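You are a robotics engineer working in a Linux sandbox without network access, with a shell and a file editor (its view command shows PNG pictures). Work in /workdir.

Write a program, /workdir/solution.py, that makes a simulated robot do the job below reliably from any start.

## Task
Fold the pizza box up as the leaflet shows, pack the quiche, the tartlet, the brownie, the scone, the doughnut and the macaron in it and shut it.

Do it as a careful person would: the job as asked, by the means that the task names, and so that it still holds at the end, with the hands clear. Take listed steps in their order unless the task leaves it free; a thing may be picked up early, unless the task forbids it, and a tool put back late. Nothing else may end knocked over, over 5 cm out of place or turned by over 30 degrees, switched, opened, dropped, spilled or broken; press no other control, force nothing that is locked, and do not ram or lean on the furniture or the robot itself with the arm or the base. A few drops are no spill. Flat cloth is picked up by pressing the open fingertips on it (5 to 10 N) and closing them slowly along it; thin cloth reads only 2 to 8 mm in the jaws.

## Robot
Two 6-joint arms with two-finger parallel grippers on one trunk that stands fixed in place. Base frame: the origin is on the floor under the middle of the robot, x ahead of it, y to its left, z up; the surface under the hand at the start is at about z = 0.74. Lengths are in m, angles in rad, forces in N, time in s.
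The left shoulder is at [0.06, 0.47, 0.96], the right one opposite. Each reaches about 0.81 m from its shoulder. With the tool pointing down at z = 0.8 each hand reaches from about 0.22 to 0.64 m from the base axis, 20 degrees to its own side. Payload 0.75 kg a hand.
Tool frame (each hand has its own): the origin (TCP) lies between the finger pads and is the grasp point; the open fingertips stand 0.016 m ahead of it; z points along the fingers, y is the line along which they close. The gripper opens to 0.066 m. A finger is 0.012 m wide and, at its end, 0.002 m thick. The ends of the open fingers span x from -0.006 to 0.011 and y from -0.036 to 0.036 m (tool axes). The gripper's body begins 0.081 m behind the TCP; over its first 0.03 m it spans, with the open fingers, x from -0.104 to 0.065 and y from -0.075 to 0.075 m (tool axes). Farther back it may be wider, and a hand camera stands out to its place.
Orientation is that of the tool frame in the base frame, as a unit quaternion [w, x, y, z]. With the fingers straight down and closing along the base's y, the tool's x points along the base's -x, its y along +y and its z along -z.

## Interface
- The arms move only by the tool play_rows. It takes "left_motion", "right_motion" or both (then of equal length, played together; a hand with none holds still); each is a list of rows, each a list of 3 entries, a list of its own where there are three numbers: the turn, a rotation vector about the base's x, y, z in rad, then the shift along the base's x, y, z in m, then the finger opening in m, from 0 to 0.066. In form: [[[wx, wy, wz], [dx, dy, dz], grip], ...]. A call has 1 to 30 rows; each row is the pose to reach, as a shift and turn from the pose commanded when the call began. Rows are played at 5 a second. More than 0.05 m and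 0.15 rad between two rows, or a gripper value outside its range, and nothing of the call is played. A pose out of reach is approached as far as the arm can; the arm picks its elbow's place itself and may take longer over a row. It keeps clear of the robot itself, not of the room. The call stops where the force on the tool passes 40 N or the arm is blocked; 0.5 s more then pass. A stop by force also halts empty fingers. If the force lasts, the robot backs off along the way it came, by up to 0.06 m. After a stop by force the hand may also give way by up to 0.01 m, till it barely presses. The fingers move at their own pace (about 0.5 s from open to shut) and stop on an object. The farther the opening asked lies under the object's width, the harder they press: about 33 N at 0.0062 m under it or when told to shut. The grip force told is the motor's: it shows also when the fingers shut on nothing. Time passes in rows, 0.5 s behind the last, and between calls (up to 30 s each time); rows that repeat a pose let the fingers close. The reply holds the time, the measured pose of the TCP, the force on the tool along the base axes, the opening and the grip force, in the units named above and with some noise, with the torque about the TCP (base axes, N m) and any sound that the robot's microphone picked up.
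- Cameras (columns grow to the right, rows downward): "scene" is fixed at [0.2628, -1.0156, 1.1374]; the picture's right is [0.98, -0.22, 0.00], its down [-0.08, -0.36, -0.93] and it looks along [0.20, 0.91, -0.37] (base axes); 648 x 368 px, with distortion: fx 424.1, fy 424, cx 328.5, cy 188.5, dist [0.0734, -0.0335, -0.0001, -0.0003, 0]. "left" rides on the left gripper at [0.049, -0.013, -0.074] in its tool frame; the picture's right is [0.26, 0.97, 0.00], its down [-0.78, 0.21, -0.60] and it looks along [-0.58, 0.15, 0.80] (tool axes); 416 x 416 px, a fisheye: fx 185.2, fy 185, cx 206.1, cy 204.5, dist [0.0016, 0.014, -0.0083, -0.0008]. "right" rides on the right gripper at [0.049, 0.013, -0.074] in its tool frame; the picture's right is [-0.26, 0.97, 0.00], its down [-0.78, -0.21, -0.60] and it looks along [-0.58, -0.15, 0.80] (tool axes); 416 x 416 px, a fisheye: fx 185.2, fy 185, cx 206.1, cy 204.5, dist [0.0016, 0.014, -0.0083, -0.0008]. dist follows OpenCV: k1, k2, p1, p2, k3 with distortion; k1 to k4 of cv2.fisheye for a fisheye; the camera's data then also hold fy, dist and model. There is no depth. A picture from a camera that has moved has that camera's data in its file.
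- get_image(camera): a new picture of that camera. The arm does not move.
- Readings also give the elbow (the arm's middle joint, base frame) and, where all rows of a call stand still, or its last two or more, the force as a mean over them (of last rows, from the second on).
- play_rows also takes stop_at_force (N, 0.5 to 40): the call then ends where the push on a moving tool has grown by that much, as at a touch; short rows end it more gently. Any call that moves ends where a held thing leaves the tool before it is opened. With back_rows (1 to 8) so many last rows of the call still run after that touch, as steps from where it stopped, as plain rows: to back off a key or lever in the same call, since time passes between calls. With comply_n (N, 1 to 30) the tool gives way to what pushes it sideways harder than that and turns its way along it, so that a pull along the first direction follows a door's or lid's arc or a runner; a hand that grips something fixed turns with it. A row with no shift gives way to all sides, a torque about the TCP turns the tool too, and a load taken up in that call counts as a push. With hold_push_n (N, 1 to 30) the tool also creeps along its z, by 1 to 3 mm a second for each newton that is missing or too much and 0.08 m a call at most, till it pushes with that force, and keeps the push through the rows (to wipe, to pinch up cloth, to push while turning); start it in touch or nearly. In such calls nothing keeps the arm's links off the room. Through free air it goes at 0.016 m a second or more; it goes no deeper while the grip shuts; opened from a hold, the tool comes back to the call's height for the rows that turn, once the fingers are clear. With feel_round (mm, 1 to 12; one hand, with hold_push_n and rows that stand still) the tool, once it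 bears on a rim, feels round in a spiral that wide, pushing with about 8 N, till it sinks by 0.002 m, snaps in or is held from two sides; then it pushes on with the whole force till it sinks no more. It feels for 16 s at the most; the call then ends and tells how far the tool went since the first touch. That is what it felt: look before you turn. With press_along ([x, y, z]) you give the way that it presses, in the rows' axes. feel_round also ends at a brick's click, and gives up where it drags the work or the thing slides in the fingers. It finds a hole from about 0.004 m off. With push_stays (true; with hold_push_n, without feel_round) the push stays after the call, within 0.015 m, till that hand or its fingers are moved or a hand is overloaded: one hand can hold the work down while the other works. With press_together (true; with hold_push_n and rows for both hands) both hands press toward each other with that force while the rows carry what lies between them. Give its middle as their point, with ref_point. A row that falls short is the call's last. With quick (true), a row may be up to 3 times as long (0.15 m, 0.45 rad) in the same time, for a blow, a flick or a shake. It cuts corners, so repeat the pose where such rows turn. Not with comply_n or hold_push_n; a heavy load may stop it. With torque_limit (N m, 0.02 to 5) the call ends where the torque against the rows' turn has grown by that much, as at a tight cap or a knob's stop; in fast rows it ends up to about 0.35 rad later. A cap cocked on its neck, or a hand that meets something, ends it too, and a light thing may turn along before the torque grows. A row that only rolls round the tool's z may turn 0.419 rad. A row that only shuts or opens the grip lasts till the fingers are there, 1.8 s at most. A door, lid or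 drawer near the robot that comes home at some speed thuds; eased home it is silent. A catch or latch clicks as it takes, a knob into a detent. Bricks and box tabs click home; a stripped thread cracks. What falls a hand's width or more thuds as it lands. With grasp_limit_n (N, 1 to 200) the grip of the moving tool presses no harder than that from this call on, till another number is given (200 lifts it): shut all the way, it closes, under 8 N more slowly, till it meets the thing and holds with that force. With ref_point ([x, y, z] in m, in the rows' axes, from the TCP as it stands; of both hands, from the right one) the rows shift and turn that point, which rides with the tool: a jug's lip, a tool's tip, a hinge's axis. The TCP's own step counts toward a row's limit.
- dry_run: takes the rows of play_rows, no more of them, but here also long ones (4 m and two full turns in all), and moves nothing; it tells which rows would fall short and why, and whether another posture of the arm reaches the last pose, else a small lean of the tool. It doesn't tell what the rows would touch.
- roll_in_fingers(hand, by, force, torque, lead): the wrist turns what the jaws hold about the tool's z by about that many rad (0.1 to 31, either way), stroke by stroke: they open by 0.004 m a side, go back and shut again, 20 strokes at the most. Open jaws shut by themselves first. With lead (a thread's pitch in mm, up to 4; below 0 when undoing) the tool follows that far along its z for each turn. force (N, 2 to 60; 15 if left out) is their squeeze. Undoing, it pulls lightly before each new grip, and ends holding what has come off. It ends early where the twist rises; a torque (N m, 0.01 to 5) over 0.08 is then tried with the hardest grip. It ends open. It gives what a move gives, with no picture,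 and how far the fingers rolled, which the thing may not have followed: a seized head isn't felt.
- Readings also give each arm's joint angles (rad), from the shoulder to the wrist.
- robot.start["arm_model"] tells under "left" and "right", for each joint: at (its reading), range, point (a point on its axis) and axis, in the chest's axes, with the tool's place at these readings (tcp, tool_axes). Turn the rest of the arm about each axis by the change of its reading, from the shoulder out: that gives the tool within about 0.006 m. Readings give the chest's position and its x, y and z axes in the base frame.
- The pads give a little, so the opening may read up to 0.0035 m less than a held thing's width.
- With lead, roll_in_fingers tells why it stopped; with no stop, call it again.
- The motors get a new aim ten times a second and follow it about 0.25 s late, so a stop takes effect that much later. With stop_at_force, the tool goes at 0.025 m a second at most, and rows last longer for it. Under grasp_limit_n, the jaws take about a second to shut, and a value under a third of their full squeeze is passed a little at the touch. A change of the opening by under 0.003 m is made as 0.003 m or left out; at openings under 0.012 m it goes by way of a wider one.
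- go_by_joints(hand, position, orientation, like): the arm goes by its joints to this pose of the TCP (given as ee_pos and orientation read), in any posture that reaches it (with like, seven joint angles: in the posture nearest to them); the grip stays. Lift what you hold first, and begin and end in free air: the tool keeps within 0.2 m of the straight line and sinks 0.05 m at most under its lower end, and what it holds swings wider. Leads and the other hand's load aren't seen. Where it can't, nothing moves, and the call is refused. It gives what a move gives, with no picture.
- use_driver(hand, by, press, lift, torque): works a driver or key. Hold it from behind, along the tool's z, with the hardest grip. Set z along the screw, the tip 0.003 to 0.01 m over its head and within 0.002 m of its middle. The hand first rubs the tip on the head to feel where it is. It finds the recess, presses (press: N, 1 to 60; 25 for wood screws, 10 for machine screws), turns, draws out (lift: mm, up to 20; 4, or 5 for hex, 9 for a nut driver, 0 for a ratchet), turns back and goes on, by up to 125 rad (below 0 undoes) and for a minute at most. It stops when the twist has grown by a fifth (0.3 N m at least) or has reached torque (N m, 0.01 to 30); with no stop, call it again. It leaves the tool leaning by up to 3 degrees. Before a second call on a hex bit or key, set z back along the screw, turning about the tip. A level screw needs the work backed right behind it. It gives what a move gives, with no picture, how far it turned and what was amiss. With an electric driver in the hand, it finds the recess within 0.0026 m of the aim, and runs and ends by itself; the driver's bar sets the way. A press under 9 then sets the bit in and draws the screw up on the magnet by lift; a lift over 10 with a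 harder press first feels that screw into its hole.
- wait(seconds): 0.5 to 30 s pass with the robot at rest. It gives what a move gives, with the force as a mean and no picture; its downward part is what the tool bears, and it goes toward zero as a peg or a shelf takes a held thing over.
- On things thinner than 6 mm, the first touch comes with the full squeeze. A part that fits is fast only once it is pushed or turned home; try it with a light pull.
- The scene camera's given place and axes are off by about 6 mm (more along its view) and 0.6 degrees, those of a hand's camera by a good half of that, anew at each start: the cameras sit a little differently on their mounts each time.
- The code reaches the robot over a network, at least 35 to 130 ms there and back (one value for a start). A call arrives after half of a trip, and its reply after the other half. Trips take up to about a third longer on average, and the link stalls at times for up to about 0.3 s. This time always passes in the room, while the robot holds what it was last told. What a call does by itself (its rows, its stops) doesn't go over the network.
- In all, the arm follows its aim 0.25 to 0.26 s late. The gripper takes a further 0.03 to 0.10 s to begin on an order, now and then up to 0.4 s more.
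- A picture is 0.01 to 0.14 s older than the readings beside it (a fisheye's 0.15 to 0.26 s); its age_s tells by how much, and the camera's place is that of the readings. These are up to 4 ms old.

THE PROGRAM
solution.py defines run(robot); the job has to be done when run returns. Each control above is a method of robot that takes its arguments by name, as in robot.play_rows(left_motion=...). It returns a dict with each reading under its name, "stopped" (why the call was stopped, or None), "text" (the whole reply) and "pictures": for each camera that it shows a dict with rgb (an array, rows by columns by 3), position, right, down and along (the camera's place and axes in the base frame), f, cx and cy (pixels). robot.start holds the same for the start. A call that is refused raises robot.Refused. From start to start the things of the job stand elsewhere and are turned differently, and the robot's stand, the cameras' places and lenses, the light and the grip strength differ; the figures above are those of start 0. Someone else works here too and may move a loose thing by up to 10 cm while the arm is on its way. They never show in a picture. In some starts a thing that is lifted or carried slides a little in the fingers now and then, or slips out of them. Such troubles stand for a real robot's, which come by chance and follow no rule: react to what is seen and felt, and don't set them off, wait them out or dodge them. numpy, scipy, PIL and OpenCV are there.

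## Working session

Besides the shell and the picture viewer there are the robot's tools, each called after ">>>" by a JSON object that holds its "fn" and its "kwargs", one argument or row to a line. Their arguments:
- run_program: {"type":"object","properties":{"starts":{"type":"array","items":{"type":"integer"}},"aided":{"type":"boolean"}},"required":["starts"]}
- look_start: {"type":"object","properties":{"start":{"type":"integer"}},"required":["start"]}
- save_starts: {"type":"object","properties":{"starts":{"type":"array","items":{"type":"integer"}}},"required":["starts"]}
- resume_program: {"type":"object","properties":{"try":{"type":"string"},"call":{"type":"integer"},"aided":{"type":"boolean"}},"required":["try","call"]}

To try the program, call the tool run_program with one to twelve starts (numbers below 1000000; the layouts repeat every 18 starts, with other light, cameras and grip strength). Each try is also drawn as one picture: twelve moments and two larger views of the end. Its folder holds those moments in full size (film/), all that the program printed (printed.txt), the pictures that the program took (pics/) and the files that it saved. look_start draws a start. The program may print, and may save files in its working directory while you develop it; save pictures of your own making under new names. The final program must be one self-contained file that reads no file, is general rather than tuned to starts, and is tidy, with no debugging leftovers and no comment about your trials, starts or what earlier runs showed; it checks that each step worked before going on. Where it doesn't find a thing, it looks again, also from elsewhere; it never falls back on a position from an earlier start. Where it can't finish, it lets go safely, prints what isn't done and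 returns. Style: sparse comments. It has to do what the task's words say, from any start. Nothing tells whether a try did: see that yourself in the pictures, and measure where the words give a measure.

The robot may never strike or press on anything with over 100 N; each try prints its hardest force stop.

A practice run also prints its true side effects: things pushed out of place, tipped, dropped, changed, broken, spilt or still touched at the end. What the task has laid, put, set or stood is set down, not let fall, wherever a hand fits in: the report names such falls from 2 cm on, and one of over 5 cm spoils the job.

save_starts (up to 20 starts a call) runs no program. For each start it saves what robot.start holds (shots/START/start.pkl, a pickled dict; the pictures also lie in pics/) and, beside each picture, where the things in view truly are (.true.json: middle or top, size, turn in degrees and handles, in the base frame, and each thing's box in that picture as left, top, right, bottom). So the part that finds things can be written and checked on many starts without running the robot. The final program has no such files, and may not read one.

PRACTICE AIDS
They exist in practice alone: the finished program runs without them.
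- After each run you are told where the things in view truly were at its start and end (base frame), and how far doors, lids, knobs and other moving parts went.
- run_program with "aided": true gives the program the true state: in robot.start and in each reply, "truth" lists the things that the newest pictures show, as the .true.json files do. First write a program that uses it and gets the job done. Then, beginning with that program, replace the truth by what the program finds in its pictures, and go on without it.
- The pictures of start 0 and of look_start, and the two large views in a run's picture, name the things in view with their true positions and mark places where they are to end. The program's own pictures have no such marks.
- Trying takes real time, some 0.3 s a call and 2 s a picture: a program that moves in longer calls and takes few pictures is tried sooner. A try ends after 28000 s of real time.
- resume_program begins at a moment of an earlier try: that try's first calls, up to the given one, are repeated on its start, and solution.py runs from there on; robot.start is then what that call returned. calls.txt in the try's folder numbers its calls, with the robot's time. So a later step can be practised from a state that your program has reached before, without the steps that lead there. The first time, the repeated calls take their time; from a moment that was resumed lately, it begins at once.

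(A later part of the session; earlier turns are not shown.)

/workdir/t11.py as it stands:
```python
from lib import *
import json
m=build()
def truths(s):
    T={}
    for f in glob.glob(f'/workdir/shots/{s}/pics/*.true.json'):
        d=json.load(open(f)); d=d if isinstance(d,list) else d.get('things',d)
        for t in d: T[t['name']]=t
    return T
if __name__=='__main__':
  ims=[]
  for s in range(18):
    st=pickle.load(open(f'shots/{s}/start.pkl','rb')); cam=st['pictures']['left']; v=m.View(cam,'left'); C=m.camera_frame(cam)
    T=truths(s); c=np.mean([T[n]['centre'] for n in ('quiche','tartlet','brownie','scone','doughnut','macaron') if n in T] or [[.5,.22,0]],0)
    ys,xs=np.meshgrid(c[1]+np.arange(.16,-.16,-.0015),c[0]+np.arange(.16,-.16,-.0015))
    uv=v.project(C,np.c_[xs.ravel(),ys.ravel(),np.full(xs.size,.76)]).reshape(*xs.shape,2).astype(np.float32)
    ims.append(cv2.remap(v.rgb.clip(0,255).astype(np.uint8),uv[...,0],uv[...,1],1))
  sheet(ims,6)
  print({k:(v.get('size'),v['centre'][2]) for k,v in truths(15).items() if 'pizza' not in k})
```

```bash
cd /workdir; for f in e21 e22 e23 e32; do echo "#### $f"; cat src/$f.py; done; cat t13.py; cat lib.py; cat dv.py; cat t7.py; cat t9.py
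```

```text
#### e21


def job(robot):
    B = begin(robot); W = B.world
    B.travel('left', parking('left'))
    unpin(B, 'right')
    place(B, 'right', .36, -.10, 0, 'side+')
    pin(B, 'right', (0, -.07))
    roll_in(B, 'left')
#### e22


def where(B, h):
    arm = B.arm[h]
    F = inv(crease(B.world, 'front'))
    tips = sorted((apply(F @ arm.pose, TIP + s * arm.width / 2 * EY)[[0, 2]] * 1e3).round(1).tolist() for s in (-1, 1))
    return f'A{tips[0]} B{tips[1]}'


def job(robot):
    B = begin(robot); W = B.world; h = 'left'; arm = B.arm[h]
    how = (-1, -.6, 0)
    print(where(B, h))
    def go(label, states, firm=.5, grips=None):
        P, ws, loads = zip(*[straddle(W, *k, *how) for k in states])
        B.play(h, P, ws if grips is None else grips, loads, firm=firm, grasp_limit_n=200); full(B, f'{label} {where(B, h)}', h)
    for t, y, z, w in ((.3, .003, .022, .03), (.1, .003, .022, .033), (-.12, .005, .024, .034)):
        go(f'turn {t}', [jaws((y, z), t, w=w)] * 3, .01)
    for w in (.028, .022, .016, .008):
        go(f'close {w}', [jaws((.005, .024), -.12, w=max(w, .013))] * 3, .01, w)
    for t in (-.06, 0, .06, .12, 0):
        go(f'roll {t}', [jaws((.0015 + .03 * max(0, -t), .024), t, w=arm.width)] * 3, .01, 0.0)
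    B.play(h, [arm.goal] * 3, arm.width + .006); full(B, 'ease', h)
    B.play(h, [arm.goal] * 3, OPEN); full(B, 'open', h)
    B.move(h, raised(arm.goal, .06))
    look(B, h); full(B, 'off', h)
#### e23


def job(robot):
    B = begin(robot); W = B.world; h = 'left'; arm = B.arm[h]
    def at(z, c, lean, pitch=0, s=0):
        R = ry(pitch) @ rx(lean) @ aim(-EZ, c * EY)
        return W.box @ held(R, vec(s, .096, z), TIP - .0049 * EX * np.clip(R[2, 0] * 8, -1, 1))
    c, lean = min(itertools.product((-1, 1), np.arange(-.6, .61, .1)), key=lambda k: strain(h, [at(.09, *k), at(.05, *k)]) + abs(k[1]))
    print(c, lean)
    B.travel(h, at(.09, c, lean), OPEN); look(B, h)
    B.move(h, at(.06, c, lean), exact=.0015); full(B, 'near', h)
    T = at(.052, c, lean)
    for f in (3, 8, 13, 18, 23, 28):
        B.play(h, [T] * 3, OPEN, wrench(T, -f * EZ)); full(B, f'down {f}', h)
    B.play(h, [raised(arm.goal, .004)] + line(arm.goal, raised(arm.goal, .06)), free=True)
    look(B, h); full(B, 'off', h)
#### e32


def clamp_at(W, t, r=.055):
    tip = on_lid(1.57, t - 1.57, r) + .001 * outward(t)
    tilt = np.arccos(min(.95, (.003 - tip[0]) / OPEN))
    return finger(crease(W, 'back'), -1, 0, *tip, -tilt, OPEN)


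def job(robot):
    B = begin(robot); W = B.world; h = 'left'; arm = B.arm[h]
    def at(rho, rise, c, pitch, tilt=.65):
        return finger(crease(W, 'back'), c, pitch, *(vec(0, .05) + rho * along(np.pi - rise)), tilt, 0)
    def path(k): return [at(.25, .3, *k), at(.189, .25, *k), at(.189, .03, *k)]
    how = min(itertools.product((-1, 1), np.arange(-.6, .61, .15)), key=lambda k: strain(h, path(k)) + abs(k[1]))
    print(how, strain(h, path(how)))
    B.travel(h, at(.25, .3, *how), 0.0); look(B, h, False); full(B, 'look', h)
    t = 1.57 + W.angles['lid']
    B.play('right', [clamp_at(W, x) for x in np.linspace(t, 2.79, 5)], firm=.5)
    look(B, h, False); full(B, 'lower', 'right')
    off = 2.79 - 1.57 - W.angles['lid']
    rise = 1.57 - W.angles['lid'] - .147
    B.move(h, at(.215, rise, *how), exact=.002)
    B.play(h, [at(r, rise, *how) for r in np.linspace(.215, .189, 6)], firm=.3); B.picture(h); full(B, 'in', [h, 'right'])
    for k, x in enumerate(np.linspace(rise, .03, 5)[1:]):
        B.play('right', [clamp_at(W, np.pi - x - .147 + off)] * 2, firm=.5)
        B.play(h, [at(.189, x, *how)] * 2, firm=.5); B.picture(h); full(B, f'down {x:.2f}', [h, 'right'])
    T = clamp_at(W, np.pi - .14 + off)
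    B.play('right', [T] * 3, loads=wrench(T, -8 * EZ), firm=.3); B.picture(h); full(B, 'more', [h, 'right'])
    B.play(h, [at(r, .04, *how) for r in np.linspace(.189, .225, 6)], free=True); B.picture(h); full(B, 'out', [h, 'right'])
    B.move(h, at(.23, .3, *how)); look(B, h, False); full(B, 'up', [h, 'right'])
    if W.angles['lid'] < 1.38: return
    B.move(h, at(.175, .3, *how, .4))
    P = [at(.175, x, *how, .4) for x in np.linspace(.2, 0, 8)]
    B.play(h, P + P[-1:] * 2, loads=wrench(P[-1], -6 * EZ)); B.picture(h); full(B, 'press', [h, 'right'])
    B.move('right', backed(raised(B.arm['right'].goal, .01), .08))
    B.move(h, raised(arm.goal, .1), step=.01); look(B, h, False); full(B, 'free', h)
    B.take(B.robot.wait(seconds=30)); B.picture(h); full(B, 'later', h)
from t11 import *
for s in range(18):
    st=pickle.load(open(f'shots/{s}/start.pkl','rb')); T=truths(s); t0=time.time()
    R=types.SimpleNamespace(start=st); B=m.Body(R); W=B.world
    V={c:B.view(st['pictures'][c],c) for c in ('scene','left','right')}
    for h in m.HANDS: W.see_fingers(V[h],B.arm[h].width)
    W.forget(W.at['box'],(.42,-.18,0),.1)
    W.forget(W.at['box'],W.locate(list(V.values()),.22),(.02,.02,.05))
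    b=T['pizza box']; tr=np.r_[b['centre'][:2],m.wrap(np.radians(b['yaw']-180))]
    e0=(W.get('box')-tr)*[1e3,1e3,57]
    ag=[]
    for c in ('scene','right','left'):
        if c!='scene': W.arrive(c,V[c].q)
        ag.append(W.fit(V[c],{},.08*(c!='scene')))
    e1=(W.get('box')-tr)*[1e3,1e3,57]
    Bd=m.find_board(W,[V['left'],V['scene']])
    N=[n for n in m.PASTRIES if n in T]
    c=np.mean([T[n]['centre'][:2] for n in N],0); yw=np.radians(T[N[0]]['yaw'])
    out=[]
    for n in m.PASTRIES:
        f=m.find_pastry(V['left'],W.camera(V['left']),n,Bd[:2,3],.13,.75)
        out.append('-' if f is None else '%.2f:%.0f'%(f[0],1e3*np.linalg.norm(f[1][:2]-T[n]['centre'][:2]) if n in T else -1)+(n=='brownie')*(' y%.0f'%(57*m.wrap(2*(f[2]-yw))/2)))
    print(s,e0.round(),e1.round(),np.round(ag,2),'board',((Bd[:2,3]-c)*1e3).round(),round(57*m.wrap(2*(np.arctan2(Bd[1,0],Bd[0,0])-yw))/2),*out,'%.1fs'%(time.time()-t0))
from dv import *
import types,time
def build(*mods):
    src=''.join(open(f'/workdir/src/{n}.py').read() for n in ('base','model','track','food','arm','devlog','dev')+mods)
    m=types.ModuleType('sol'); m.RESUME=None; exec(compile(src,'sol','exec'),m.__dict__); return m
def views(m,run,st=None):
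    d=glob.glob(f'/workdir/runs/{int(run):03d}_start{"*" if st is None else st}')[0]
    L=pickle.load(open(d+'/log.pkl','rb')); first,S=pickle.load(open(d+'/states.pkl','rb'))
    for s in shots(L):
        n=s['i']+first
        if n not in S: continue
        a=pickle.loads(S[n]); W=m.World(); vars(W).update(a['world'])
        if s['cam']=='scene': v=m.View(s['pic'],'scene')
        else:
            k=a['arm'][s['cam']]; v=m.View(s['pic'],s['cam'],k['q'],k['way'],k['read'])
        sp=np.vstack([m.whole_arm(h,W.tool(h,k['q'],k['way'],k['read']),k['width']) for h,k in a['arm'].items() if h!=s['cam']])
        v.mask(W.camera(v),sp,*(() if s['cam']=='scene' else (W.mount(s['cam']),a['arm'][s['cam']]['width'])))
        yield n,W,v,{k:np.radians(s['truth']['pizza box '+t]['now']) for k,t in m.TRUE.items() if 'pizza box '+t in s['truth']},a,s
import sys;sys.path.insert(0,'/workdir/src')
import pickle,glob,numpy as np,cv2
np.set_printoptions(precision=4,suppress=True,linewidth=170)
def load(n,st=None):
    d=glob.glob(f'/workdir/runs/{int(n):03d}_start{"*" if st is None else st}')[0]
    return pickle.load(open(d+'/log.pkl','rb'))
def shots(L):
    out=[];last=L[0][2]
    for i,(name,kw,r,note) in enumerate(L):
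        if 'clock' in r: last=r
        if name=='get_image':
            out.append(dict(i=i,cam=kw['camera'],pic=r['pictures'][kw['camera']],read=last,truth={t['name']:t for t in r.get('truth',[])},note=note))
    return out
def sheet(ims,cols,path='/workdir/v/a.png',scale=1,labels=None):
    ims=[cv2.resize(np.ascontiguousarray(i),None,fx=scale,fy=scale,interpolation=cv2.INTER_CUBIC if scale>=1 else cv2.INTER_AREA) for i in ims]
    H=max(i.shape[0] for i in ims);W=max(i.shape[1] for i in ims)
    rows=(len(ims)+cols-1)//cols
    S=np.zeros((rows*H,cols*W,3),np.uint8)
    for k,i in enumerate(ims):
        cv2.putText(i,str(k if labels is None else labels[k]),(4,18),0,0.6,(255,255,0),2)
        S[k//cols*H:k//cols*H+i.shape[0],k%cols*W:k%cols*W+i.shape[1]]=i
    cv2.imwrite(path,S[:,:,::-1])
def scatter(x,y,c=None,xl=None,yl=None,W=300,H=230,grid=5):
    im=np.full((H,W,3),255,np.uint8);x=np.asarray(x,float);y=np.asarray(y,float)
    xl=xl or (x.min(),x.max());yl=yl or (y.min()-1,y.max()+1)
    px=lambda a:int((a-xl[0])/(xl[1]-xl[0])*(W-1));py=lambda a:int((yl[1]-a)/(yl[1]-yl[0])*(H-1))
    for g in np.arange(np.ceil(yl[0]/grid)*grid,yl[1],grid):
        cv2.line(im,(0,py(g)),(W,py(g)),(120,)*3 if g==0 else (220,)*3,1);cv2.putText(im,'%g'%g,(W-28,py(g)),0,.35,(0,0,0))
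    cv2.line(im,(px(0),0),(px(0),H),(120,)*3,1);cv2.rectangle(im,(0,0),(W-1,H-1),(0,0,0))
    c=np.zeros(len(x)) if c is None else (np.asarray(c,float)-np.min(c))/(np.ptp(c)+1e-9)
    for a,b,k in zip(x,y,c): cv2.circle(im,(px(a),py(b)),2,(int(255*k),0,int(255*(1-k))),-1)
    return im
import sys
from dv import *
L=load(sys.argv[1]); first=pickle.load(open(glob.glob(f'runs/{int(sys.argv[1]):03d}*/states.pkl')[0],'rb'))[0]
S=[s for s in shots(L) if len(sys.argv)<3 or str(s['i']+first) in sys.argv[2:]]
print([(s['i']+first,s['cam']) for s in shots(L)])
if len(sys.argv)>2: sheet([s['pic']['rgb'] for s in S],min(3,len(S)),labels=[s['i']+first for s in S])
from lib import *
m=build()
ims=[];lab=[]
for arg in sys.argv[1:]:
    run,call=arg.split(':')
    for n,W,v,T,a,s in views(m,run):
        if n==int(call):
            C,(p,pts,uv,nn,g,t,cr,free)=W.marks(v,W.frames(**T),True)
            im=cv2.resize(np.clip(v.cam['rgb']*1.25,0,255).astype(np.uint8),None,fx=2,fy=2,interpolation=cv2.INTER_CUBIC)[:600,60:772].copy()
            e=cv2.Canny(cv2.resize(v.robot*255,None,fx=2,fy=2),50,100)[:600,60:772]>0; im[e]=(255,0,0)
            for (x,y),f in zip(uv*2+.5-(60,0),free): cv2.circle(im,(int(x),int(y)),1,(0,255,0) if f else (0,0,255),-1)
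            ims.append(im);lab.append(arg)
sheet(ims,2,labels=lab)
```

```bash
cd /workdir; ls runs/051*; ls runs/051*/film; cat src/f3.py | head -40; cat t11.py; cat runs/051*/printed.txt | cut -c1-220; for f in e20 e19 e18; do echo "### $f"; cat src/$f.py | head -40; done
```

```text
calls.txt
film
film.png
log.pkl
pics
printed.txt
solution.py
states.pkl
00_868s.png
01_868s.png
02_868s.png
03_914s.png
04_914s.png
05_914s.png
06_914s.png
07_914s.png
08_914s.png
09_953s.png
10_953s.png
11_953s.png


def full(B, label, h):
    t = truth(B.robot.log[-1][2])
    tell(B, label, h, .4)


from lib import *
import json
m=build()
def truths(s):
    T={}
    for f in glob.glob(f'/workdir/shots/{s}/pics/*.true.json'):
        d=json.load(open(f)); d=d if isinstance(d,list) else d.get('things',d)
        for t in d: T[t['name']]=t
    return T
if __name__=='__main__':
  ims=[]
  for s in range(18):
    st=pickle.load(open(f'shots/{s}/start.pkl','rb')); cam=st['pictures']['left']; v=m.View(cam,'left'); C=m.camera_frame(cam)
    T=truths(s); c=np.mean([T[n]['centre'] for n in ('quiche','tartlet','brownie','scone','doughnut','macaron') if n in T] or [[.5,.22,0]],0)
    ys,xs=np.meshgrid(c[1]+np.arange(.16,-.16,-.0015),c[0]+np.arange(.16,-.16,-.0015))
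    uv=v.project(C,np.c_[xs.ravel(),ys.ravel(),np.full(xs.size,.76)]).reshape(*xs.shape,2).astype(np.float32)
    ims.append(cv2.remap(v.rgb.clip(0,255).astype(np.uint8),uv[...,0],uv[...,1],1))
  sheet(ims,6)
  print({k:(v.get('size'),v['centre'][2]) for k,v in truths(15).items() if 'pizza' not in k})
(-1, np.float64(0.30000000000000016)) 0.027753764422799865
625 look: be+=90 be-=90 w+=88 front=90 top=81 back=90 lid=60 flap=78 box(430,-112,741,-13,t0) l(1,-1,2) w0 g17 F(4,-3,-1)
627 lower: inner=98 lid=66 box(426,-108,741,-13,t0) r(-1,2,2) w66 g1 F(-2,-1,3)
631 in: fe-=90 lid=66 flap=99 l(3,5,-0) w0 g16 F(-3,4,-1) r(-1,3,2) w66 g0 F(-2,-2,2)
634 down 0.21: lid=73 flap=103 l(1,1,2) w0 g16 F(1,0,1) r(-1,0,-1) w66 g0 F(-2,-2,2)
637 down 0.15: s+=89 lid=76 flap=100 l(0,1,-1) w0 g16 F(0,0,1) r(0,-0,-0) w66 g0 F(-2,-2,1)
640 down 0.09: back=90 lid=80 flap=103 l(0,-1,2) w0 g16 F(0,1,2) r(0,-1,-1) w66 g0 F(-2,-2,2)
643 down 0.03: lid=82 flap=101 l(1,-1,1) w0 g16 F(1,-0,2) r(1,-1,1) w66 g0 F(-1,-1,1)
645 more: be+=90 be-=90 lid=88 flap=100 box(425,-111,741,-13,t0) l(0,0,-1) w0 g17 F(1,0,0) r(-0,-2,-3) w66 g1 F(0,-1,6)
647 out: lid=90 flap=95 l(-0,-1,-1) w0 g17 F(3,-3,-1) r(-1,-2,-5) w66 g1 F(1,-0,2)
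649 up: l(-0,1,1) w0 g17 F(-1,-0,-2) r(-1,-2,-5) w66 g0 F(-0,-0,4)
652 press: lid=92 l(-0,3,-3) w0 g17 F(-2,2,10) r(-2,-2,-6) w66 g0 F(1,-1,1)
655 free: be+=89 be-=89 back=82 lid=61 l(3,3,-1) w0 g17 F(-1,-0,-1)
657 later: w-=95 l(6,2,9) w0 g16 F(1,-1,-1)
### e20


def job(robot):
    B = begin(robot); W = B.world
    pin(B, 'right', (0, -.07))
    raise_front(B, 'left')
### e19


def job(robot):
    B = begin(robot); W = B.world
    for hold in (10, 30, 30):
        push(B, 'side-', 'right', 1, 0, 0, want=np.radians(146), hold=hold)
        print(truth(B.robot.log[-1][2]).get('pizza box right side', {}).get('now'))
    B.take(B.robot.wait(seconds=30)); B.picture('right')
    print(truth(B.robot.log[-1][2]).get('pizza box right side', {}).get('now'))
### e18


def job(robot):
    B = begin(robot); W = B.world; h = 'right'; arm = B.arm[h]; L = B.arm['left']
    T = arm.goal; l0 = L.goal
    B.play('left', [raised(l0, -.008)] * 3, .014); full(B, 'loose', 'left')
    for f in (12, 24, 34):
        B.play(h, [T] * 3, 0.0, wrench(T, -f * EZ)); full(B, f'down {f}', h)
    for w in (.018, .012, .009, .014):
        B.play('left', [L.goal] * 3, w); full(B, f'w {w}', HANDS)
    B.picture('right')
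    B.play(h, [raised(arm.goal, .004)] + line(arm.goal, raised(arm.goal, .06)), free=True)
    B.play('left', [L.goal] * 4, OPEN); full(B, 'open', 'left')
```

View /workdir/start0/pics/000_scene.png

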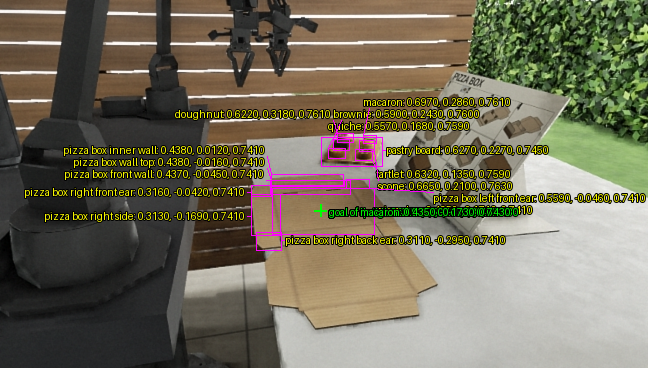

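```bash
cd /workdir; sed -n '/^def roll_in/,/^def job/p' runs/031*/solution.py | cut -c1-220; cat runs/031*/printed.txt | cut -c1-200; cat runs/029*/printed.txt | cut -c1-200
```

```text
def roll_in(B, h, r=.027):
    W, arm = B.world, B.arm[h]
    def moment(f, p): return p[0] * f[1] - p[1] * f[0]
    def state(front, top, inner, bend=1.0, back=0.0):
        a = front + top + inner
        tip = on_inner(front, top, inner, r) + back * outward(a)
        low = np.interp(top + inner, [1.3, 2.2, 3.14], [.036, .03, .023])
        d = tip - low * along(front) - .0015 * outward(front)
        tilt = np.arctan2(d[1], -d[0])
        fu = -outward(a) * bend * .12 / r
        fl = -outward(front) * max(0, .12 - moment(fu, tip)) / low * (tilt < .8)
        return tip + min(OPEN, np.linalg.norm(d)) * vec(np.cos(min(tilt, .8)), -np.sin(min(tilt, .8))), tip, fl, fu
    def path():
        f0, t0, i0 = [W.angles[n] for n in ('front', 'top', 'inner')]
        o, t, *_ = state(f0, t0, i0, 0, .015)
        P = [(o + (0, .05), t + (0, .05), vec(0, 0), vec(0, 0)), state(f0, t0, i0, 0, .015)]
        P += [state(f0 + k * (1.47 - f0), t0 + .15 * k, i0 + .08 * k, .5 * k) for k in np.linspace(0, 1, 5)]
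        for psi in np.r_[t0 + i0 + .4:3.1:.17, 3.14]:
            top = np.interp(psi, [t0 + i0 + .23, 1.9, 3.14], [t0 + .15, 1.4, 1.55])
            P.append(state(np.interp(psi, [2, 2.9], [1.47, 1.55]), top, psi - top))
        return P
    best = min((strain(h, [straddle(W, *k, c, p, s)[0] for k in path()[::3]]) + abs(p) + 5 * abs(s), c, p, s)
               for c in (-1, 1) for p in np.arange(-.6, .61, .1) for s in (0, -.015, .015))
    print('roll', np.round(best, 2))
    how = best[1:]
    B.travel(h, *straddle(W, *path()[0], *how)[:2]); look(B, h); B.picture('right')
    states = path()[1:]
    B.move(h, *straddle(W, *states[0], *how)[:2], exact=.002); full(B, 'behind', h)
    for k, (a, b) in enumerate(zip(states, states[1:])):
        P, ws, loads = zip(*[straddle(W, *[x + t * (y - x) for x, y in zip(a, b)], *how) for t in np.linspace(0, 1, 4)[1:]])
        B.play(h, P, ws, loads, firm=.6, grasp_limit_n=200); full(B, f'step {k} w{ws[-1] * 1e3:.0f}', h)
        if B.miss(h) > .02: break
    B.play(h, [arm.goal] * 3, 0.0, loads[-1], firm=.01); full(B, 'squeeze', h)
    B.play(h, [arm.goal] * 3, OPEN); full(B, 'open', h)
    B.move(h, raised(arm.goal, .06))
    look(B, h); full(B, 'off', h)


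def job(robot):
roll [ 1.55 -1.   -0.6   0.  ]
233 behind: s+=80 fe+=93 fe-=91 be+=90 be-=90 front=31 top=53 inner=13 box(383,-170,741,-3,t0) l off(0.6,1.3,-0.9) w51.0 g0 F(-2,1,2)
234 step 0 w43: front=33 top=54 l off(2.4,1.1,0.9) w42.1 g0 F(-1,3,1)
235 step 1 w43: front=40 top=63 inner=14 l off(0.9,1.3,0.6) w42.1 g0 F(-1,3,2)
236 step 2 w42: front=51 top=67 inner=14 l off(1.1,1.8,-0.9) w42.0 g0 F(-1,4,1)
237 step 3 w42: front=64 top=68 inner=15 l off(2.1,2.7,-0.3) w42.8 g1 F(-2,6,3)
238 step 4 w42: front=82 top=62 inner=14 l off(1.7,1.1,1.6) w42.6 g1 F(-1,5,3)
239 step 5 w40: s+=82 fe+=97 fe-=94 front=84 top=63 inner=19 l off(2.0,-0.9,3.7) w40.5 g2 F(0,4,6)
240 step 6 w38: s+=83 fe+=98 fe-=95 top=66 inner=23 l off(2.4,-1.4,5.3) w38.8 g4 F(1,3,8)
241 step 7 w36: s+=88 fe-=94 front=84 top=78 l off(2.7,-0.9,3.7) w36.6 g2 F(2,3,8)
242 step 8 w33: s+=91 fe+=95 fe-=91 front=83 top=88 inner=24 l off(2.1,-0.3,3.1) w34.1 g1 F(1,3,8)
243 step 9 w31: s+=92 fe-=92 front=84 top=86 inner=30 l off(2.2,-1.4,5.3) w32.4 g4 F(2,6,10)
244 step 10 w27: fe+=94 fe-=89 front=84 top=82 inner=42 l off(2.7,-2.2,6.8) w30.6 g6 F(2,6,12)
245 step 11 w23: s+=90 fe+=91 fe-=90 front=89 top=98 inner=47 l off(1.2,-2.3,2.6) w21.9 g2 F(2,4,9)
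stopped: stopped in row 3 (left hand): the held thing left the tool; the commanded pose is now the measured one
246 step 12 w19: fe+=90 fe-=90 top=97 inner=62 l off(0.0,0.0,0.0) w18.9 g7 F(-1,1,2)
247 step 13 w15: front=89 top=96 inner=63 back=1 box(382,-169,744,-3,t1) l off(-6.7,-4.5,2.4) w18.3 g14 F(-0,8,2)
248 step 14 w10: s+=90 top=90 inner=72 back=0 box(378,-173,742,-4,t0) l off(-12.3,-11.0,1.0) w16.6 g24 F(2,-5,-1)
249 squeeze: inner=73 l off(-12.4,-11.0,1.1) w16.5 g23 F(2,-4,-2)
250 open: s+=88 fe+=89 fe-=89 front=84 top=72 inner=48 box(387,-166,742,-5,t0) l off(-1.1,-5.9,9.0) w65.5 g0 F(0,-1,-0)
252 off: s+=80 fe+=88 fe-=88 front=51 top=56 inner=38 l off(6.4,-4.5,16.8) w65.3 g0 F(-1,1,-1)
206 pin tilt 0.30: s+=80 s-=82 fe+=93 fe-=91 be+=90 be-=90 box(382,-169,741,-3,t0) r off(0.0,-0.9,0.5) w0.0 g18 F(-2,0,15)
raise [ 1.17 -1.   -0.5  -0.02]
211 behind: top=8 inner=8 l off(-0.1,0.4,-0.6) w65.7 g0 F(-1,3,2)
212 step 0: l off(-2.6,-3.0,1.1) w65.8 g0 F(-1,4,1)
213 step 1: front=8 top=14 inner=13 l off(-2.8,-2.4,-1.6) w65.9 g1 F(0,2,-3)
214 step 2: front=14 top=20 inner=18 l off(-1.4,0.8,-2.8) w66.0 g1 F(1,1,-2)
215 step 3: front=21 top=27 inner=25 l off(0.0,2.3,-0.3) w66.0 g0 F(-2,7,0)
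216 step 4: front=35 top=30 inner=27 l off(1.6,0.3,3.3) w66.0 g1 F(-3,7,2)
217 step 5: front=48 top=33 l off(1.7,-1.2,3.2) w66.0 g1 F(-1,7,2)
218 step 6: front=62 inner=26 l off(1.5,-0.6,3.2) w65.8 g1 F(-0,6,3)
219 step 7: front=64 top=42 inner=28 l off(1.6,-2.0,5.1) w65.6 g0 F(-0,5,4)
220 step 8: front=56 top=63 l off(1.1,-0.2,-0.7) w65.6 g0 F(-0,6,4)
221 step 9: front=49 top=79 l off(-1.0,1.0,-5.3) w65.6 g0 F(-0,4,3)
222 step 10: fe+=94 fe-=91 front=48 top=83 l off(-0.8,1.8,-3.7) w65.6 g0 F(1,6,6)
223 step 11: fe+=100 fe-=97 front=52 top=84 inner=27 l off(0.4,0.4,-0.3) w65.3 g0 F(0,4,9)
224 step 12: fe+=105 fe-=101 front=49 top=92 inner=25 l off(-0.0,2.6,-1.3) w65.1 g0 F(0,4,11)
225 step 13: s-=88 fe-=120 front=52 l off(-1.2,1.4,1.2) w65.7 g1 F(-4,6,16)
226 held: fe-=128 front=54 inner=25 l off(-1.0,0.4,1.2) w65.5 g0 F(-3,5,15)
228 off: fe-=91 front=31 top=53 inner=13 l off(1.5,0.7,0.1) w65.7 g0 F(2,-4,-1)
```

```bash
cd /workdir; for f in e24 e25 e26 e27 e28 e29 e30 e31; do echo "### $f"; cat src/$f.py | tail -n +3; done; cat runs/047*/printed.txt | cut -c1-160 | tail -60
```

```text
### e24
def job(robot):
    B = begin(robot); W = B.world
    for name in ('wing+', 'wing-', 'flap'):
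        for k in range(5):
            t = total(W, name)
            if t > 1.45: break
            want = .8 if t < FLAT else 2.0 if t < .7 else 3.1
            best_fold(B, name, ['right'], want).bend(want)
            if truth(robot.log[-1][2])['pizza box']['centre'][2] > .75: return
    B.travel('right', parking('right'))
    B.picture('scene')
### e25
def job(robot):
    B = begin(robot); W = B.world
    for name in ('wing+',):
        for k in range(5):
            t = total(W, name)
            if t > 1.45: break
            want = .72 if t < FLAT else 2.0 if t < .7 else 3.1
            best_fold(B, name, ['right'], want).bend(want)
            if truth(robot.log[-1][2])['pizza box']['centre'][2] > .75: return
    pin(B, 'left', (0, .03))
    swing(B, 'right')
### e26
def job(robot):
    B = begin(robot); W = B.world
    place(B, 'right', .42, -.13, 0, 'side+')
    for name in ('wing+',):
        for k in range(3):
            t = total(W, name)
            if t > 1.5: break
            want = .72 if t < FLAT else 2.0 if t < .6 else 3.1
            best_fold(B, name, ['right'], want).bend(want)
            if truth(robot.log[-1][2])['pizza box']['centre'][2] > .75: return
    if total(W, 'wing+') < 1.45: return
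    hold_wall(B, 'left', -.6)
    lift_lid(B, 'right')
    swing(B, 'right')
### e27
def job(robot):
    B = begin(robot); W = B.world
    lift_lid(B, 'right')
    swing(B, 'right')
### e28
def job(robot):
    B = begin(robot); W = B.world; h = 'right'; arm = B.arm[h]
    T = arm.goal
    for wait in (10, 30, 120):
        B.play(h, [T] * 3, loads=wrench(T, -4 * EZ))
        for _ in range(max(1, wait // 30)): B.take(B.robot.wait(seconds=min(30, wait)))
        full(B, f'held {wait}', h)
        ts = np.linspace(3.14, 2.5, 14)
        P = [lid_push(W, t, .175, -1, 0) for t in ts]
        D = T @ inv(P[0])
        B.play(h, [D @ p for p in P]); B.picture(h); full(B, 'up', h)
        B.take(B.robot.wait(seconds=10)); full(B, 'later', h)
        B.play(h, [D @ p for p in P[::-1]])
    B.move(h, raised(T, .15))
### e29
def job(robot):
    B = begin(robot); W = B.world; h = 'right'; arm = B.arm[h]
    def at(t, up=0):
        x, z = .033 * along(t) - .004 * outward(t)
        return finger(crease(W, 'flap'), -1, 0, x, z + up, 0, 0)
    c = min((-1, 1), key=lambda c: strain(h, [finger(crease(W, 'flap'), c, 0, 0, .03, 0, 0)]))
    at = lambda t, up=0: finger(crease(W, 'flap'), c, 0, *(.033 * along(t) - .004 * outward(t) + (0, up)), 0, 0)
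    B.travel(h, at(2.2, .06), 0.0); look(B, h, False)
    B.move(h, at(2.2))
    for end in (.9, .6, .3):
        B.play(h, [at(t) for t in np.linspace(2.0, end, 12)]); full(B, 'unbend', h)
        B.play(h, [at(t) for t in np.linspace(end, 2.0, 12)]); look(B, h, False); full(B, 'rest', h)
        if W.angles['flap'] < 1.4: break
    B.move(h, at(2.0, .06))
    lift_lid(B, 'right')
    swing(B, 'right')
    back_up(B, 'right')
    tuck(B, 'left', 'right')
### e30
def job(robot):
    B = begin(robot); W = B.world
    let_go(B, 'right', (-1, 0))
    clamp(B, 'right')
    tuck(B, 'left', 'right')
### e31
def job(robot):
    B = begin(robot); W = B.world
    stroke(B, 'right')
    tuck(B, 'left', 'right')
588 unbend: s+=89 w+=88 w-=95 front=90 top=81 inner=98 flap=54 box(431,-118,742,-12,t0) r(-0,2,-0) w0 g18 F(0,1,2)
590 rest: flap=76 r(1,-0,-0) w0 g18 F(-2,-1,1)
lift (-1, np.float64(0.15000000000000013)) 1.0520411541385222
597 gripped: fe+=90 r(3,1,2) w2 g12 F(-0,-0,-1)
598 lifted: fe+=91 front=90 lid=14 flap=79 box(431,-118,748,-13,t3) r(2,-3,1) w2 g12 F(-1,-3,0)
599 lifted: fe+=90 front=90 box(431,-118,744,-13,t2) r(3,-4,2) w2 g12 F(-2,-4,0)
602 off: s-=89 lid=-2 flap=77 box(430,-118,741,-13,t0) r(1,-2,3) w40 g0 F(-0,0,-1)
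603 off: r(2,-3,3) w40 g0 F(-0,0,-1)
lid rests 0.19234392402067152
swing (-1, np.float64(1.1102230246251565e-16)) 1.2544773056514347
609 under: fe-=90 r(-1,1,0) w66 g0 F(-0,-1,1)
611 lid 52: lid=6 r(2,-0,4) w66 g0 F(0,-0,-2)
613 lid 97: lid=11 box(430,-118,744,-13,t1) r(0,-0,-0) w66 g0 F(-3,-3,-0)
615 lid 120: lid=28 r(0,-1,2) w66 g0 F(-4,-4,-0)
618 lid 143: lid=45 box(437,-89,741,-13,t0) r(1,0,2) w66 g0 F(-4,-4,0)
620 lid 163: lid=69 r(-0,0,2) w66 g0 F(-3,-5,-1)
623 off: lid=41 box(443,-77,741,-13,t0) r(1,-2,0) w66 g0 F(4,3,-0)
[  0.0413  68.7667 163.2286]
stopped: stopped in row 6 (right hand): the arm was blocked (hand on something outside); the commanded pose is now the measured one
stopped: stopped in row 10 (right hand): the arm was blocked (hand on something outside); the commanded pose is now the measured one
628 stop: be+=90 be-=90 w-=93 back=1 lid=59 flap=172 box(315,-52,745,39,t2) r(0,0,0) w66 g0 F(2,-0,2)
tuck (-1, np.float64(1.1102230246251565e-16)) 3.8501460732259667
[  0.2295  60.3215 172.0281]
635 before: top=81 lid=59 l(26,147,-32) w66 g0 F(0,-0,-0)
637 in: l(22,148,-26) w66 g0 F(-0,-2,0) r(-0,-1,0) w66 g0 F(2,-0,2)
639 down: l(3,-19,8) w66 g0 F(0,0,1) r(-0,-1,1) w66 g0 F(2,0,2)
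641 down: l(2,-13,6) w66 g0 F(2,-1,2) r(-0,-1,1) w66 g0 F(3,0,2)
643 roll: lid=57 l(-1,3,-5) w66 g0 F(-1,4,2) r(-0,-1,1) w66 g0 F(2,-0,1)
644 press: inner=98 lid=57 l(-0,-2,-1) w65 g0 F(0,-1,7)
646 off: lid=56 l(0,-1,-2) w66 g0 F(0,1,-2)
649 later: lid=39 flap=109 box(324,-103,766,51,t15) l(-0,-4,7) w66 g0 F(0,-1,-1)
```

```bash
cd /workdir; for r in 033 034 035; do echo "## $r"; cat runs/$r*/printed.txt | cut -c1-190; done; echo; cat runs/023*/printed.txt | cut -c1-150 | head -70
```

```text
## 033
239 gripped: s+=88 s-=82 fe+=93 be+=90 be-=90 front=30 top=53 inner=13 box(388,-170,742,-3,t0) r off(-0.8,-0.2,0.0) w2.2 g23 F(1,1,-1)
240 moved: s+=90 box(368,-99,742,-1,t0) r off(1.8,-1.3,2.4) w2.0 g23 F(-3,-4,1)
242 off 132/166: s+=80 fe-=91
248 pin tilt 0.30: r off(-0.3,-0.3,0.9) w0.0 g13 F(-1,-1,18)
roll [ 0.92 -1.   -0.4   0.  ]
253 behind: l off(-0.7,0.2,-1.2) w56.9 g0 F(-1,2,2)
254 step 0 w50: front=32 top=54 l off(0.8,0.9,0.4) w49.9 g0 F(-1,2,1)
255 step 1 w50: front=44 top=62 inner=13 l off(0.2,1.3,-0.4) w49.8 g0 F(-2,3,1)
256 step 2 w49: front=55 top=71 inner=15 l off(0.4,0.9,-0.6) w49.8 g0 F(-2,4,2)
257 step 3 w48: front=71 top=74 inner=17 l off(2.3,3.5,-0.6) w47.3 g2 F(-2,6,3)
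stopped: None row 3 (row 3: joint 4 at its end (1 is at the shoulder); short by 0.005 m and 0.07 rad)
258 step 4 w46: fe+=96 fe-=93 front=74 l off(0.0,0.0,0.0) w47.4 g1 F(0,3,4)
259 step 5 w45: s+=83 fe+=109 fe-=106 front=84 top=73 inner=18 l off(2.3,-3.9,4.3) w45.2 g2 F(0,4,4)
260 step 6 w43: s+=85 fe+=114 fe-=110 front=87 l off(2.6,-5.3,8.1) w44.7 g0 F(1,2,7)
261 step 7 w41: s+=90 fe+=119 fe-=115 front=90 top=77 inner=20 l off(2.5,-6.4,9.4) w42.8 g2 F(3,2,7)
262 step 8 w39: s+=92 fe+=120 fe-=116 front=91 top=76 inner=23 l off(1.7,-8.0,15.0) w40.9 g5 F(-2,7,16)
263 step 9 w35: fe+=120 top=74 inner=26 l off(1.4,-9.0,21.8) w40.5 g11 F(-6,12,25)
264 squeeze: fe+=119 top=72 inner=29 l off(1.5,-9.0,21.7) w40.1 g22 F(-7,11,23)
265 upright: fe+=118 fe-=115 top=74 inner=26 l off(0.7,-11.6,28.0) w26.2 g23 F(-4,8,14)
266 ease: s+=91 fe+=116 fe-=111 top=76 inner=22 l off(0.9,-15.4,29.2) w32.9 g1 F(-5,8,20)
267 open: s+=92 fe+=115 fe-=113 top=75 inner=26 l off(3.0,-12.0,24.7) w64.7 g0 F(-3,6,16)
269 off: s+=80 fe+=93 fe-=91 front=52 top=53 inner=13 l off(-0.6,-8.0,5.8) w65.9 g0 F(-0,0,-1)
## 034
A[-21.9, 34.4] B[-0.1, 32.3]
246 turn 0.3 A[-28.9, 23.0] B[-0.6, 14.5]: s+=90 fe+=90 fe-=90 be+=90 be-=90 front=88 top=96 inner=49 box(383,-170,741,-3,t0) l off(-15.1,-4.3,-10.3) w29.6 g3 F(3,-7,-0)
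247 turn 0.1 A[-32.9, 21.7] B[0.0, 18.6]: s-=90 inner=46 l off(-11.0,-3.3,-6.2) w33.1 g1 F(-1,4,6)
248 turn -0.12 A[-29.9, 14.5] B[3.1, 17.9]: top=97 inner=55 l off(-10.8,-1.2,-8.5) w33.2 g1 F(0,2,3)
250 close 0.028 A[-30.2, 29.9] B[-3.1, 33.0]: top=96 inner=58 back=5 box(385,-169,751,-3,t5) l off(-13.0,-7.4,6.4) w27.3 g3 F(-4,8,-0)
251 close 0.022 A[-24.6, 23.9] B[-1.2, 26.6]: top=96 inner=64 back=3 box(386,-169,747,-4,t3) l off(-10.7,-6.7,-0.2) w23.5 g7 F(2,-7,0)
252 close 0.016 A[-21.5, 27.3] B[-2.1, 29.4]: s+=89 top=85 inner=79 back=4 l off(-10.3,-8.5,2.6) w19.5 g19 F(2,-6,-0)
253 close 0.008 A[-19.6, 27.3] B[-0.6, 29.4]: top=84 inner=81 l off(-10.3,-8.3,2.4) w19.1 g18 F(3,-7,0)
254 roll -0.06 A[-19.0, 26.7] B[-5.4, 27.4]: s+=88 front=89 top=73 inner=99 back=3 box(385,-173,747,-4,t3) l off(-9.9,-5.8,0.9) w13.6 g21 F(2,-6,-0)
255 roll 0 A[-14.9, 22.7] B[-5.1, 22.8]: front=90 top=70 inner=108 back=2 box(383,-172,745,-5,t2) l off(-12.2,-4.7,-4.0) w9.8 g22 F(2,-6,-0)
256 roll 0.06 A[-12.5, 18.7] B[-3.9, 18.3]: top=71 inner=110 back=-0 box(381,-171,744,-4,t0) l off(-15.3,-4.9,-8.6) w8.6 g23 F(2,-7,-0)
257 roll 0.12 A[-11.6, 17.3] B[-2.5, 16.3]: top=70 inner=110 back=-1 l off(-17.3,-4.6,-10.5) w9.1 g23 F(2,-7,0)
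258 roll 0 A[-9.9, 26.2] B[-1.4, 26.3]: top=77 inner=104 back=2 box(382,-170,746,-4,t2) l off(-10.2,-2.6,-0.5) w8.5 g23 F(-2,5,0)
259 ease: top=77 inner=102 back=-0 box(384,-173,742,-5,t0) l off(4.7,-4.1,9.3) w14.5 g0 F(-1,2,-0)
260 open: l off(3.0,-2.6,6.8) w66.0 g0 F(1,-4,-1)
262 off: l off(3.6,-5.5,14.9) w66.0 g0 F(-1,1,-2)
## 035
-1 -0.6
267 near: fe+=90 fe-=90 be+=90 be-=89 front=90 top=77 inner=102 box(384,-173,742,-5,t0) l off(-0.5,-0.9,-0.0) w66.0 g0 F(-1,1,1)
268 down 3: top=78 inner=101 l off(-0.2,-0.9,1.5) w66.0 g0 F(-0,0,3)
269 down 8: top=79 inner=100 back=-1 l off(-0.3,-0.2,1.2) w66.0 g0 F(0,-0,6)
270 down 13: top=80 inner=99 l off(-0.3,-0.1,1.0) w66.0 g0 F(1,-2,8)
271 down 18: l off(-0.3,-0.3,0.9) w66.0 g0 F(2,-2,14) <heard: click, click> ['click, click']
272 down 23: l off(-0.3,-0.1,0.8) w66.0 g0 F(3,-4,18)
273 down 28: l off(-0.3,0.1,0.8) w66.0 g0 F(3,-4,23)
275 off: s+=89 s-=89 back=-0 l off(-1.0,-1.0,-3.0) w66.0 g0 F(0,1,-2)

116 gripped: s+=90 s-=81 fe+=-4 be+=-4 box(307,-194,742,4,t0) r off(-0.2,-0.6,0.0) w2.3 g18 F(0,-0,-1)
117 moved: box(388,-160,742,0,t1) r off(-0.7,1.6,1.6) w2.0 g23 F(-3,-2,1)
119 off 94/97: s+=80
126 pin tilt 0.30: fe-=-3 l off(1.3,-0.9,3.3) w0.0 g16 F(-1,4,19)
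ear back ear- right [ 0.05 -1.    0.    0.  ]
131 ear 29: s-=86 be-=28 r off(-0.9,-2.0,-0.8) w33.9 g0 F(-2,-2,1)
132 ear 57: be-=58 box(390,-159,742,0,t0) r off(-0.2,-2.0,-0.6) w52.2 g0 F(-1,-2,1)
133 ear 86: be-=88 r off(0.1,-1.2,-0.7) w61.8 g0 F(-1,-3,1)
134 ear 115: s-=88 be-=116 r off(1.2,-2.2,-0.5) w44.3 g0 F(-2,-2,1)
135 ear 143: s-=85 be-=144 r off(1.3,-2.5,-0.9) w29.6 g0 F(-1,-3,1)
136 ear 172: s-=86 be-=172 box(392,-159,742,1,t0) r off(4.3,-4.6,-0.3) w8.1 g14 F(4,-0,-2)
138 off 101/127: s-=82 be-=90
ear back ear+ right [ 0.06 -1.    0.    0.  ]
144 ear 29: s+=85 be+=28 r off(1.1,-2.9,-1.7) w34.2 g0 F(4,-1,-2)
145 ear 57: be+=61 r off(0.6,-2.6,-1.7) w52.2 g0 F(3,0,-2)
146 ear 86: be+=93 r off(1.3,-1.2,0.2) w61.8 g0 F(4,0,-1)
147 ear 115: be+=125 r off(0.7,-0.1,-0.2) w43.6 g0 F(-2,-2,0)
148 ear 143: s+=84 be+=149 r off(1.0,-1.7,0.9) w28.2 g1 F(-2,-3,0)
149 ear 172: s+=88 be+=172 box(394,-158,742,2,t0) r off(-0.9,-1.9,0.9) w9.0 g6 F(-5,-3,2)
151 off 102/116: s+=80 be+=90 box(388,-161,742,0,t0)
ear front ear+ right [ 1.36 -1.    0.45 -0.3 ]
159 ear 29: s+=92 fe+=32 r off(5.7,-4.3,-2.1) w33.5 g0 F(4,3,-1)
160 ear 57: fe+=58 r off(-0.4,1.3,-2.4) w52.0 g0 F(3,4,-0)
161 ear 86: fe+=87 r off(0.0,1.6,-1.9) w59.4 g0 F(3,4,-0)
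162 ear 115: fe+=119 r off(-0.2,-0.1,-2.6) w43.5 g0 F(2,3,-0)
163 ear 143: s+=88 fe+=145 r off(0.0,0.2,-2.5) w29.6 g0 F(2,3,-1)
164 ear 172: s+=92 fe+=172 r off(-5.1,5.2,1.7) w10.4 g11 F(-7,-2,6)
166 off 58/66: s+=80 fe+=93 box(386,-162,742,-1,t0)
172 pin tilt 0.25: box(386,-160,741,-1,t0) r off(-0.5,-0.8,0.8) w0.0 g4 F(-4,-5,22)
ear front ear- left [ 0.68  1.   -0.45  0.  ]
178 ear 29: fe-=28 l off(-3.7,1.6,-2.8) w34.2 g0 F(-2,4,1)
179 ear 57: s-=83 fe-=58 l off(2.8,3.4,-1.6) w52.1 g0 F(-1,5,2)
180 ear 86: fe-=90 l off(0.4,2.3,-0.8) w59.1 g0 F(-2,5,1)
181 ear 115: fe-=120 l off(0.1,2.0,-1.5) w44.4 g0 F(-2,6,1)
182 ear 143: s-=86 fe-=148 l off(2.3,2.2,-1.3) w29.9 g1 F(-1,5,1)
183 ear 172: s-=91 fe-=172 l off(6.1,2.7,1.6) w8.7 g12 F(0,3,8)
185 off 131/147: s-=82 fe-=91 box(388,-159,741,-1,t0)
choose top (np.float64(1.1777857589212954), 'right', 1, -0.15, -0.015)
193 over: r off(0.3,-0.3,-0.5) w64.2 g0 F(-3,-4,1)
194 press: r off(0.7,0.9,1.1) w64.8 g1 F(0,-1,19)
195 close: r off(-1.5,2.0,0.6) w54.0 g7 F(4,6,12)
196 roll: s-=88 fe-=98 top=27 inner=28 box(383,-165,741,-3,t0) r off(2.0,0.3,3.5) w49.6 g6 F(2,-2,21)
199 off 58/70: s-=82 fe-=91 top=8 inner=8 box(382,-170,742,-3,t0)
202 over: r off(-0.4,0.1,0.3) w63.0 g0 F(1,-0,1)
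203 press: r off(-3.6,-0.2,0.5) w60.5 g0 F(-6,-11,21)
204 close: box(382,-167,742,-3,t0) r off(-3.8,4.1,0.1) w51.5 g7 F(3,7,11)
205 roll: fe-=105 top=24 inner=51 box(381,-173,742,-2,t0) r off(-2.5,1.4,2.1) w45.2 g6 F(-0,-1,19)
208 off 96/109: s-=79 fe-=91 top=8 inner=22 box(381,-181,742,-2,t0)
211 over: r off(0.0,0.6,0.1) w57.1 g0 F(-0,-1,2)
212 press: r off(-0.5,0.0,1.6) w56.9 g0 F(-3,-4,21)
213 close: box(381,-179,742,-2,t0) r off(-3.0,0.6,-1.0) w46.9 g6 F(0,2,12)
214 roll: s-=86 fe-=94 top=20 inner=82 box(376,-184,741,-3,t0) r off(3.6,-1.9,-1.7) w29.5 g1 F(3,3,14)
217 off 54/75: s-=80 fe-=88 top=10 inner=43 box(376,-193,742,-3,t0)
220 press a=0.025 end=154: r off(0.3,-0.5,1.4) w66.0 g0 F(0,-1,20)
221 slide 85: top=16 inner=67 r off(-1.8,-0.3,-0.4) w45.1 g0 F(1,3,8)
222 slide 119: top=24 inner=95 r off(-0.8,-1.1,0.4) w30.8 g0 F(3,3,7)
223 slide 154: top=17 inner=135 r off(-0.5,1.0,1.4) w15.7 g0 F(3,3,15)
225 off 67/96: top=12 inner=72 box(374,-195,742,-4,t0)
choose front (np.float64(0.5242743749175492), 'right', 1, 0.15, 0)
231 over: r off(0.8,-0.6,-2.0) w65.8 g0 F(2,2,-2)
232 press: r off(1.0,0.7,3.3) w64.6 g0 F(-2,-5,20)
233 close: inner=77 box(374,-192,742,-4,t0) r off(-1.3,3.7,0.6) w56.8 g6 F(4,7,10)
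234 roll: front=54 top=16 box(374,-196,741,-2,t0) r off(-0.2,1.8,3.4) w54.5 g6 F(1,0,20)
237 off 92/146: front=25 top=12 inner=73 box(372,-205,741,-2,t0)
243 gripped: s+=88 box(377,-204,741,-3,t0) r off(-1.9,-0.7,-0.7) w2.2 g19 F(-2,-1,2)
244 moved: box(366,-129,743,0,t1) r off(-0.4,0.9,0.7) w2.1 g19 F(-3,-2,0)
246 off 93/123: s+=80
251 pin tilt 0.30: box(367,-128,741,0,t0) r off(-0.3,0.1,1.2) w0.0 g18 F(-2,-4,20)
roll [ 1.    1.   -0.1  -0.02]
256 behind: l off(0.6,0.6,0.4) w65.7 g0 F(1,0,-0)
```

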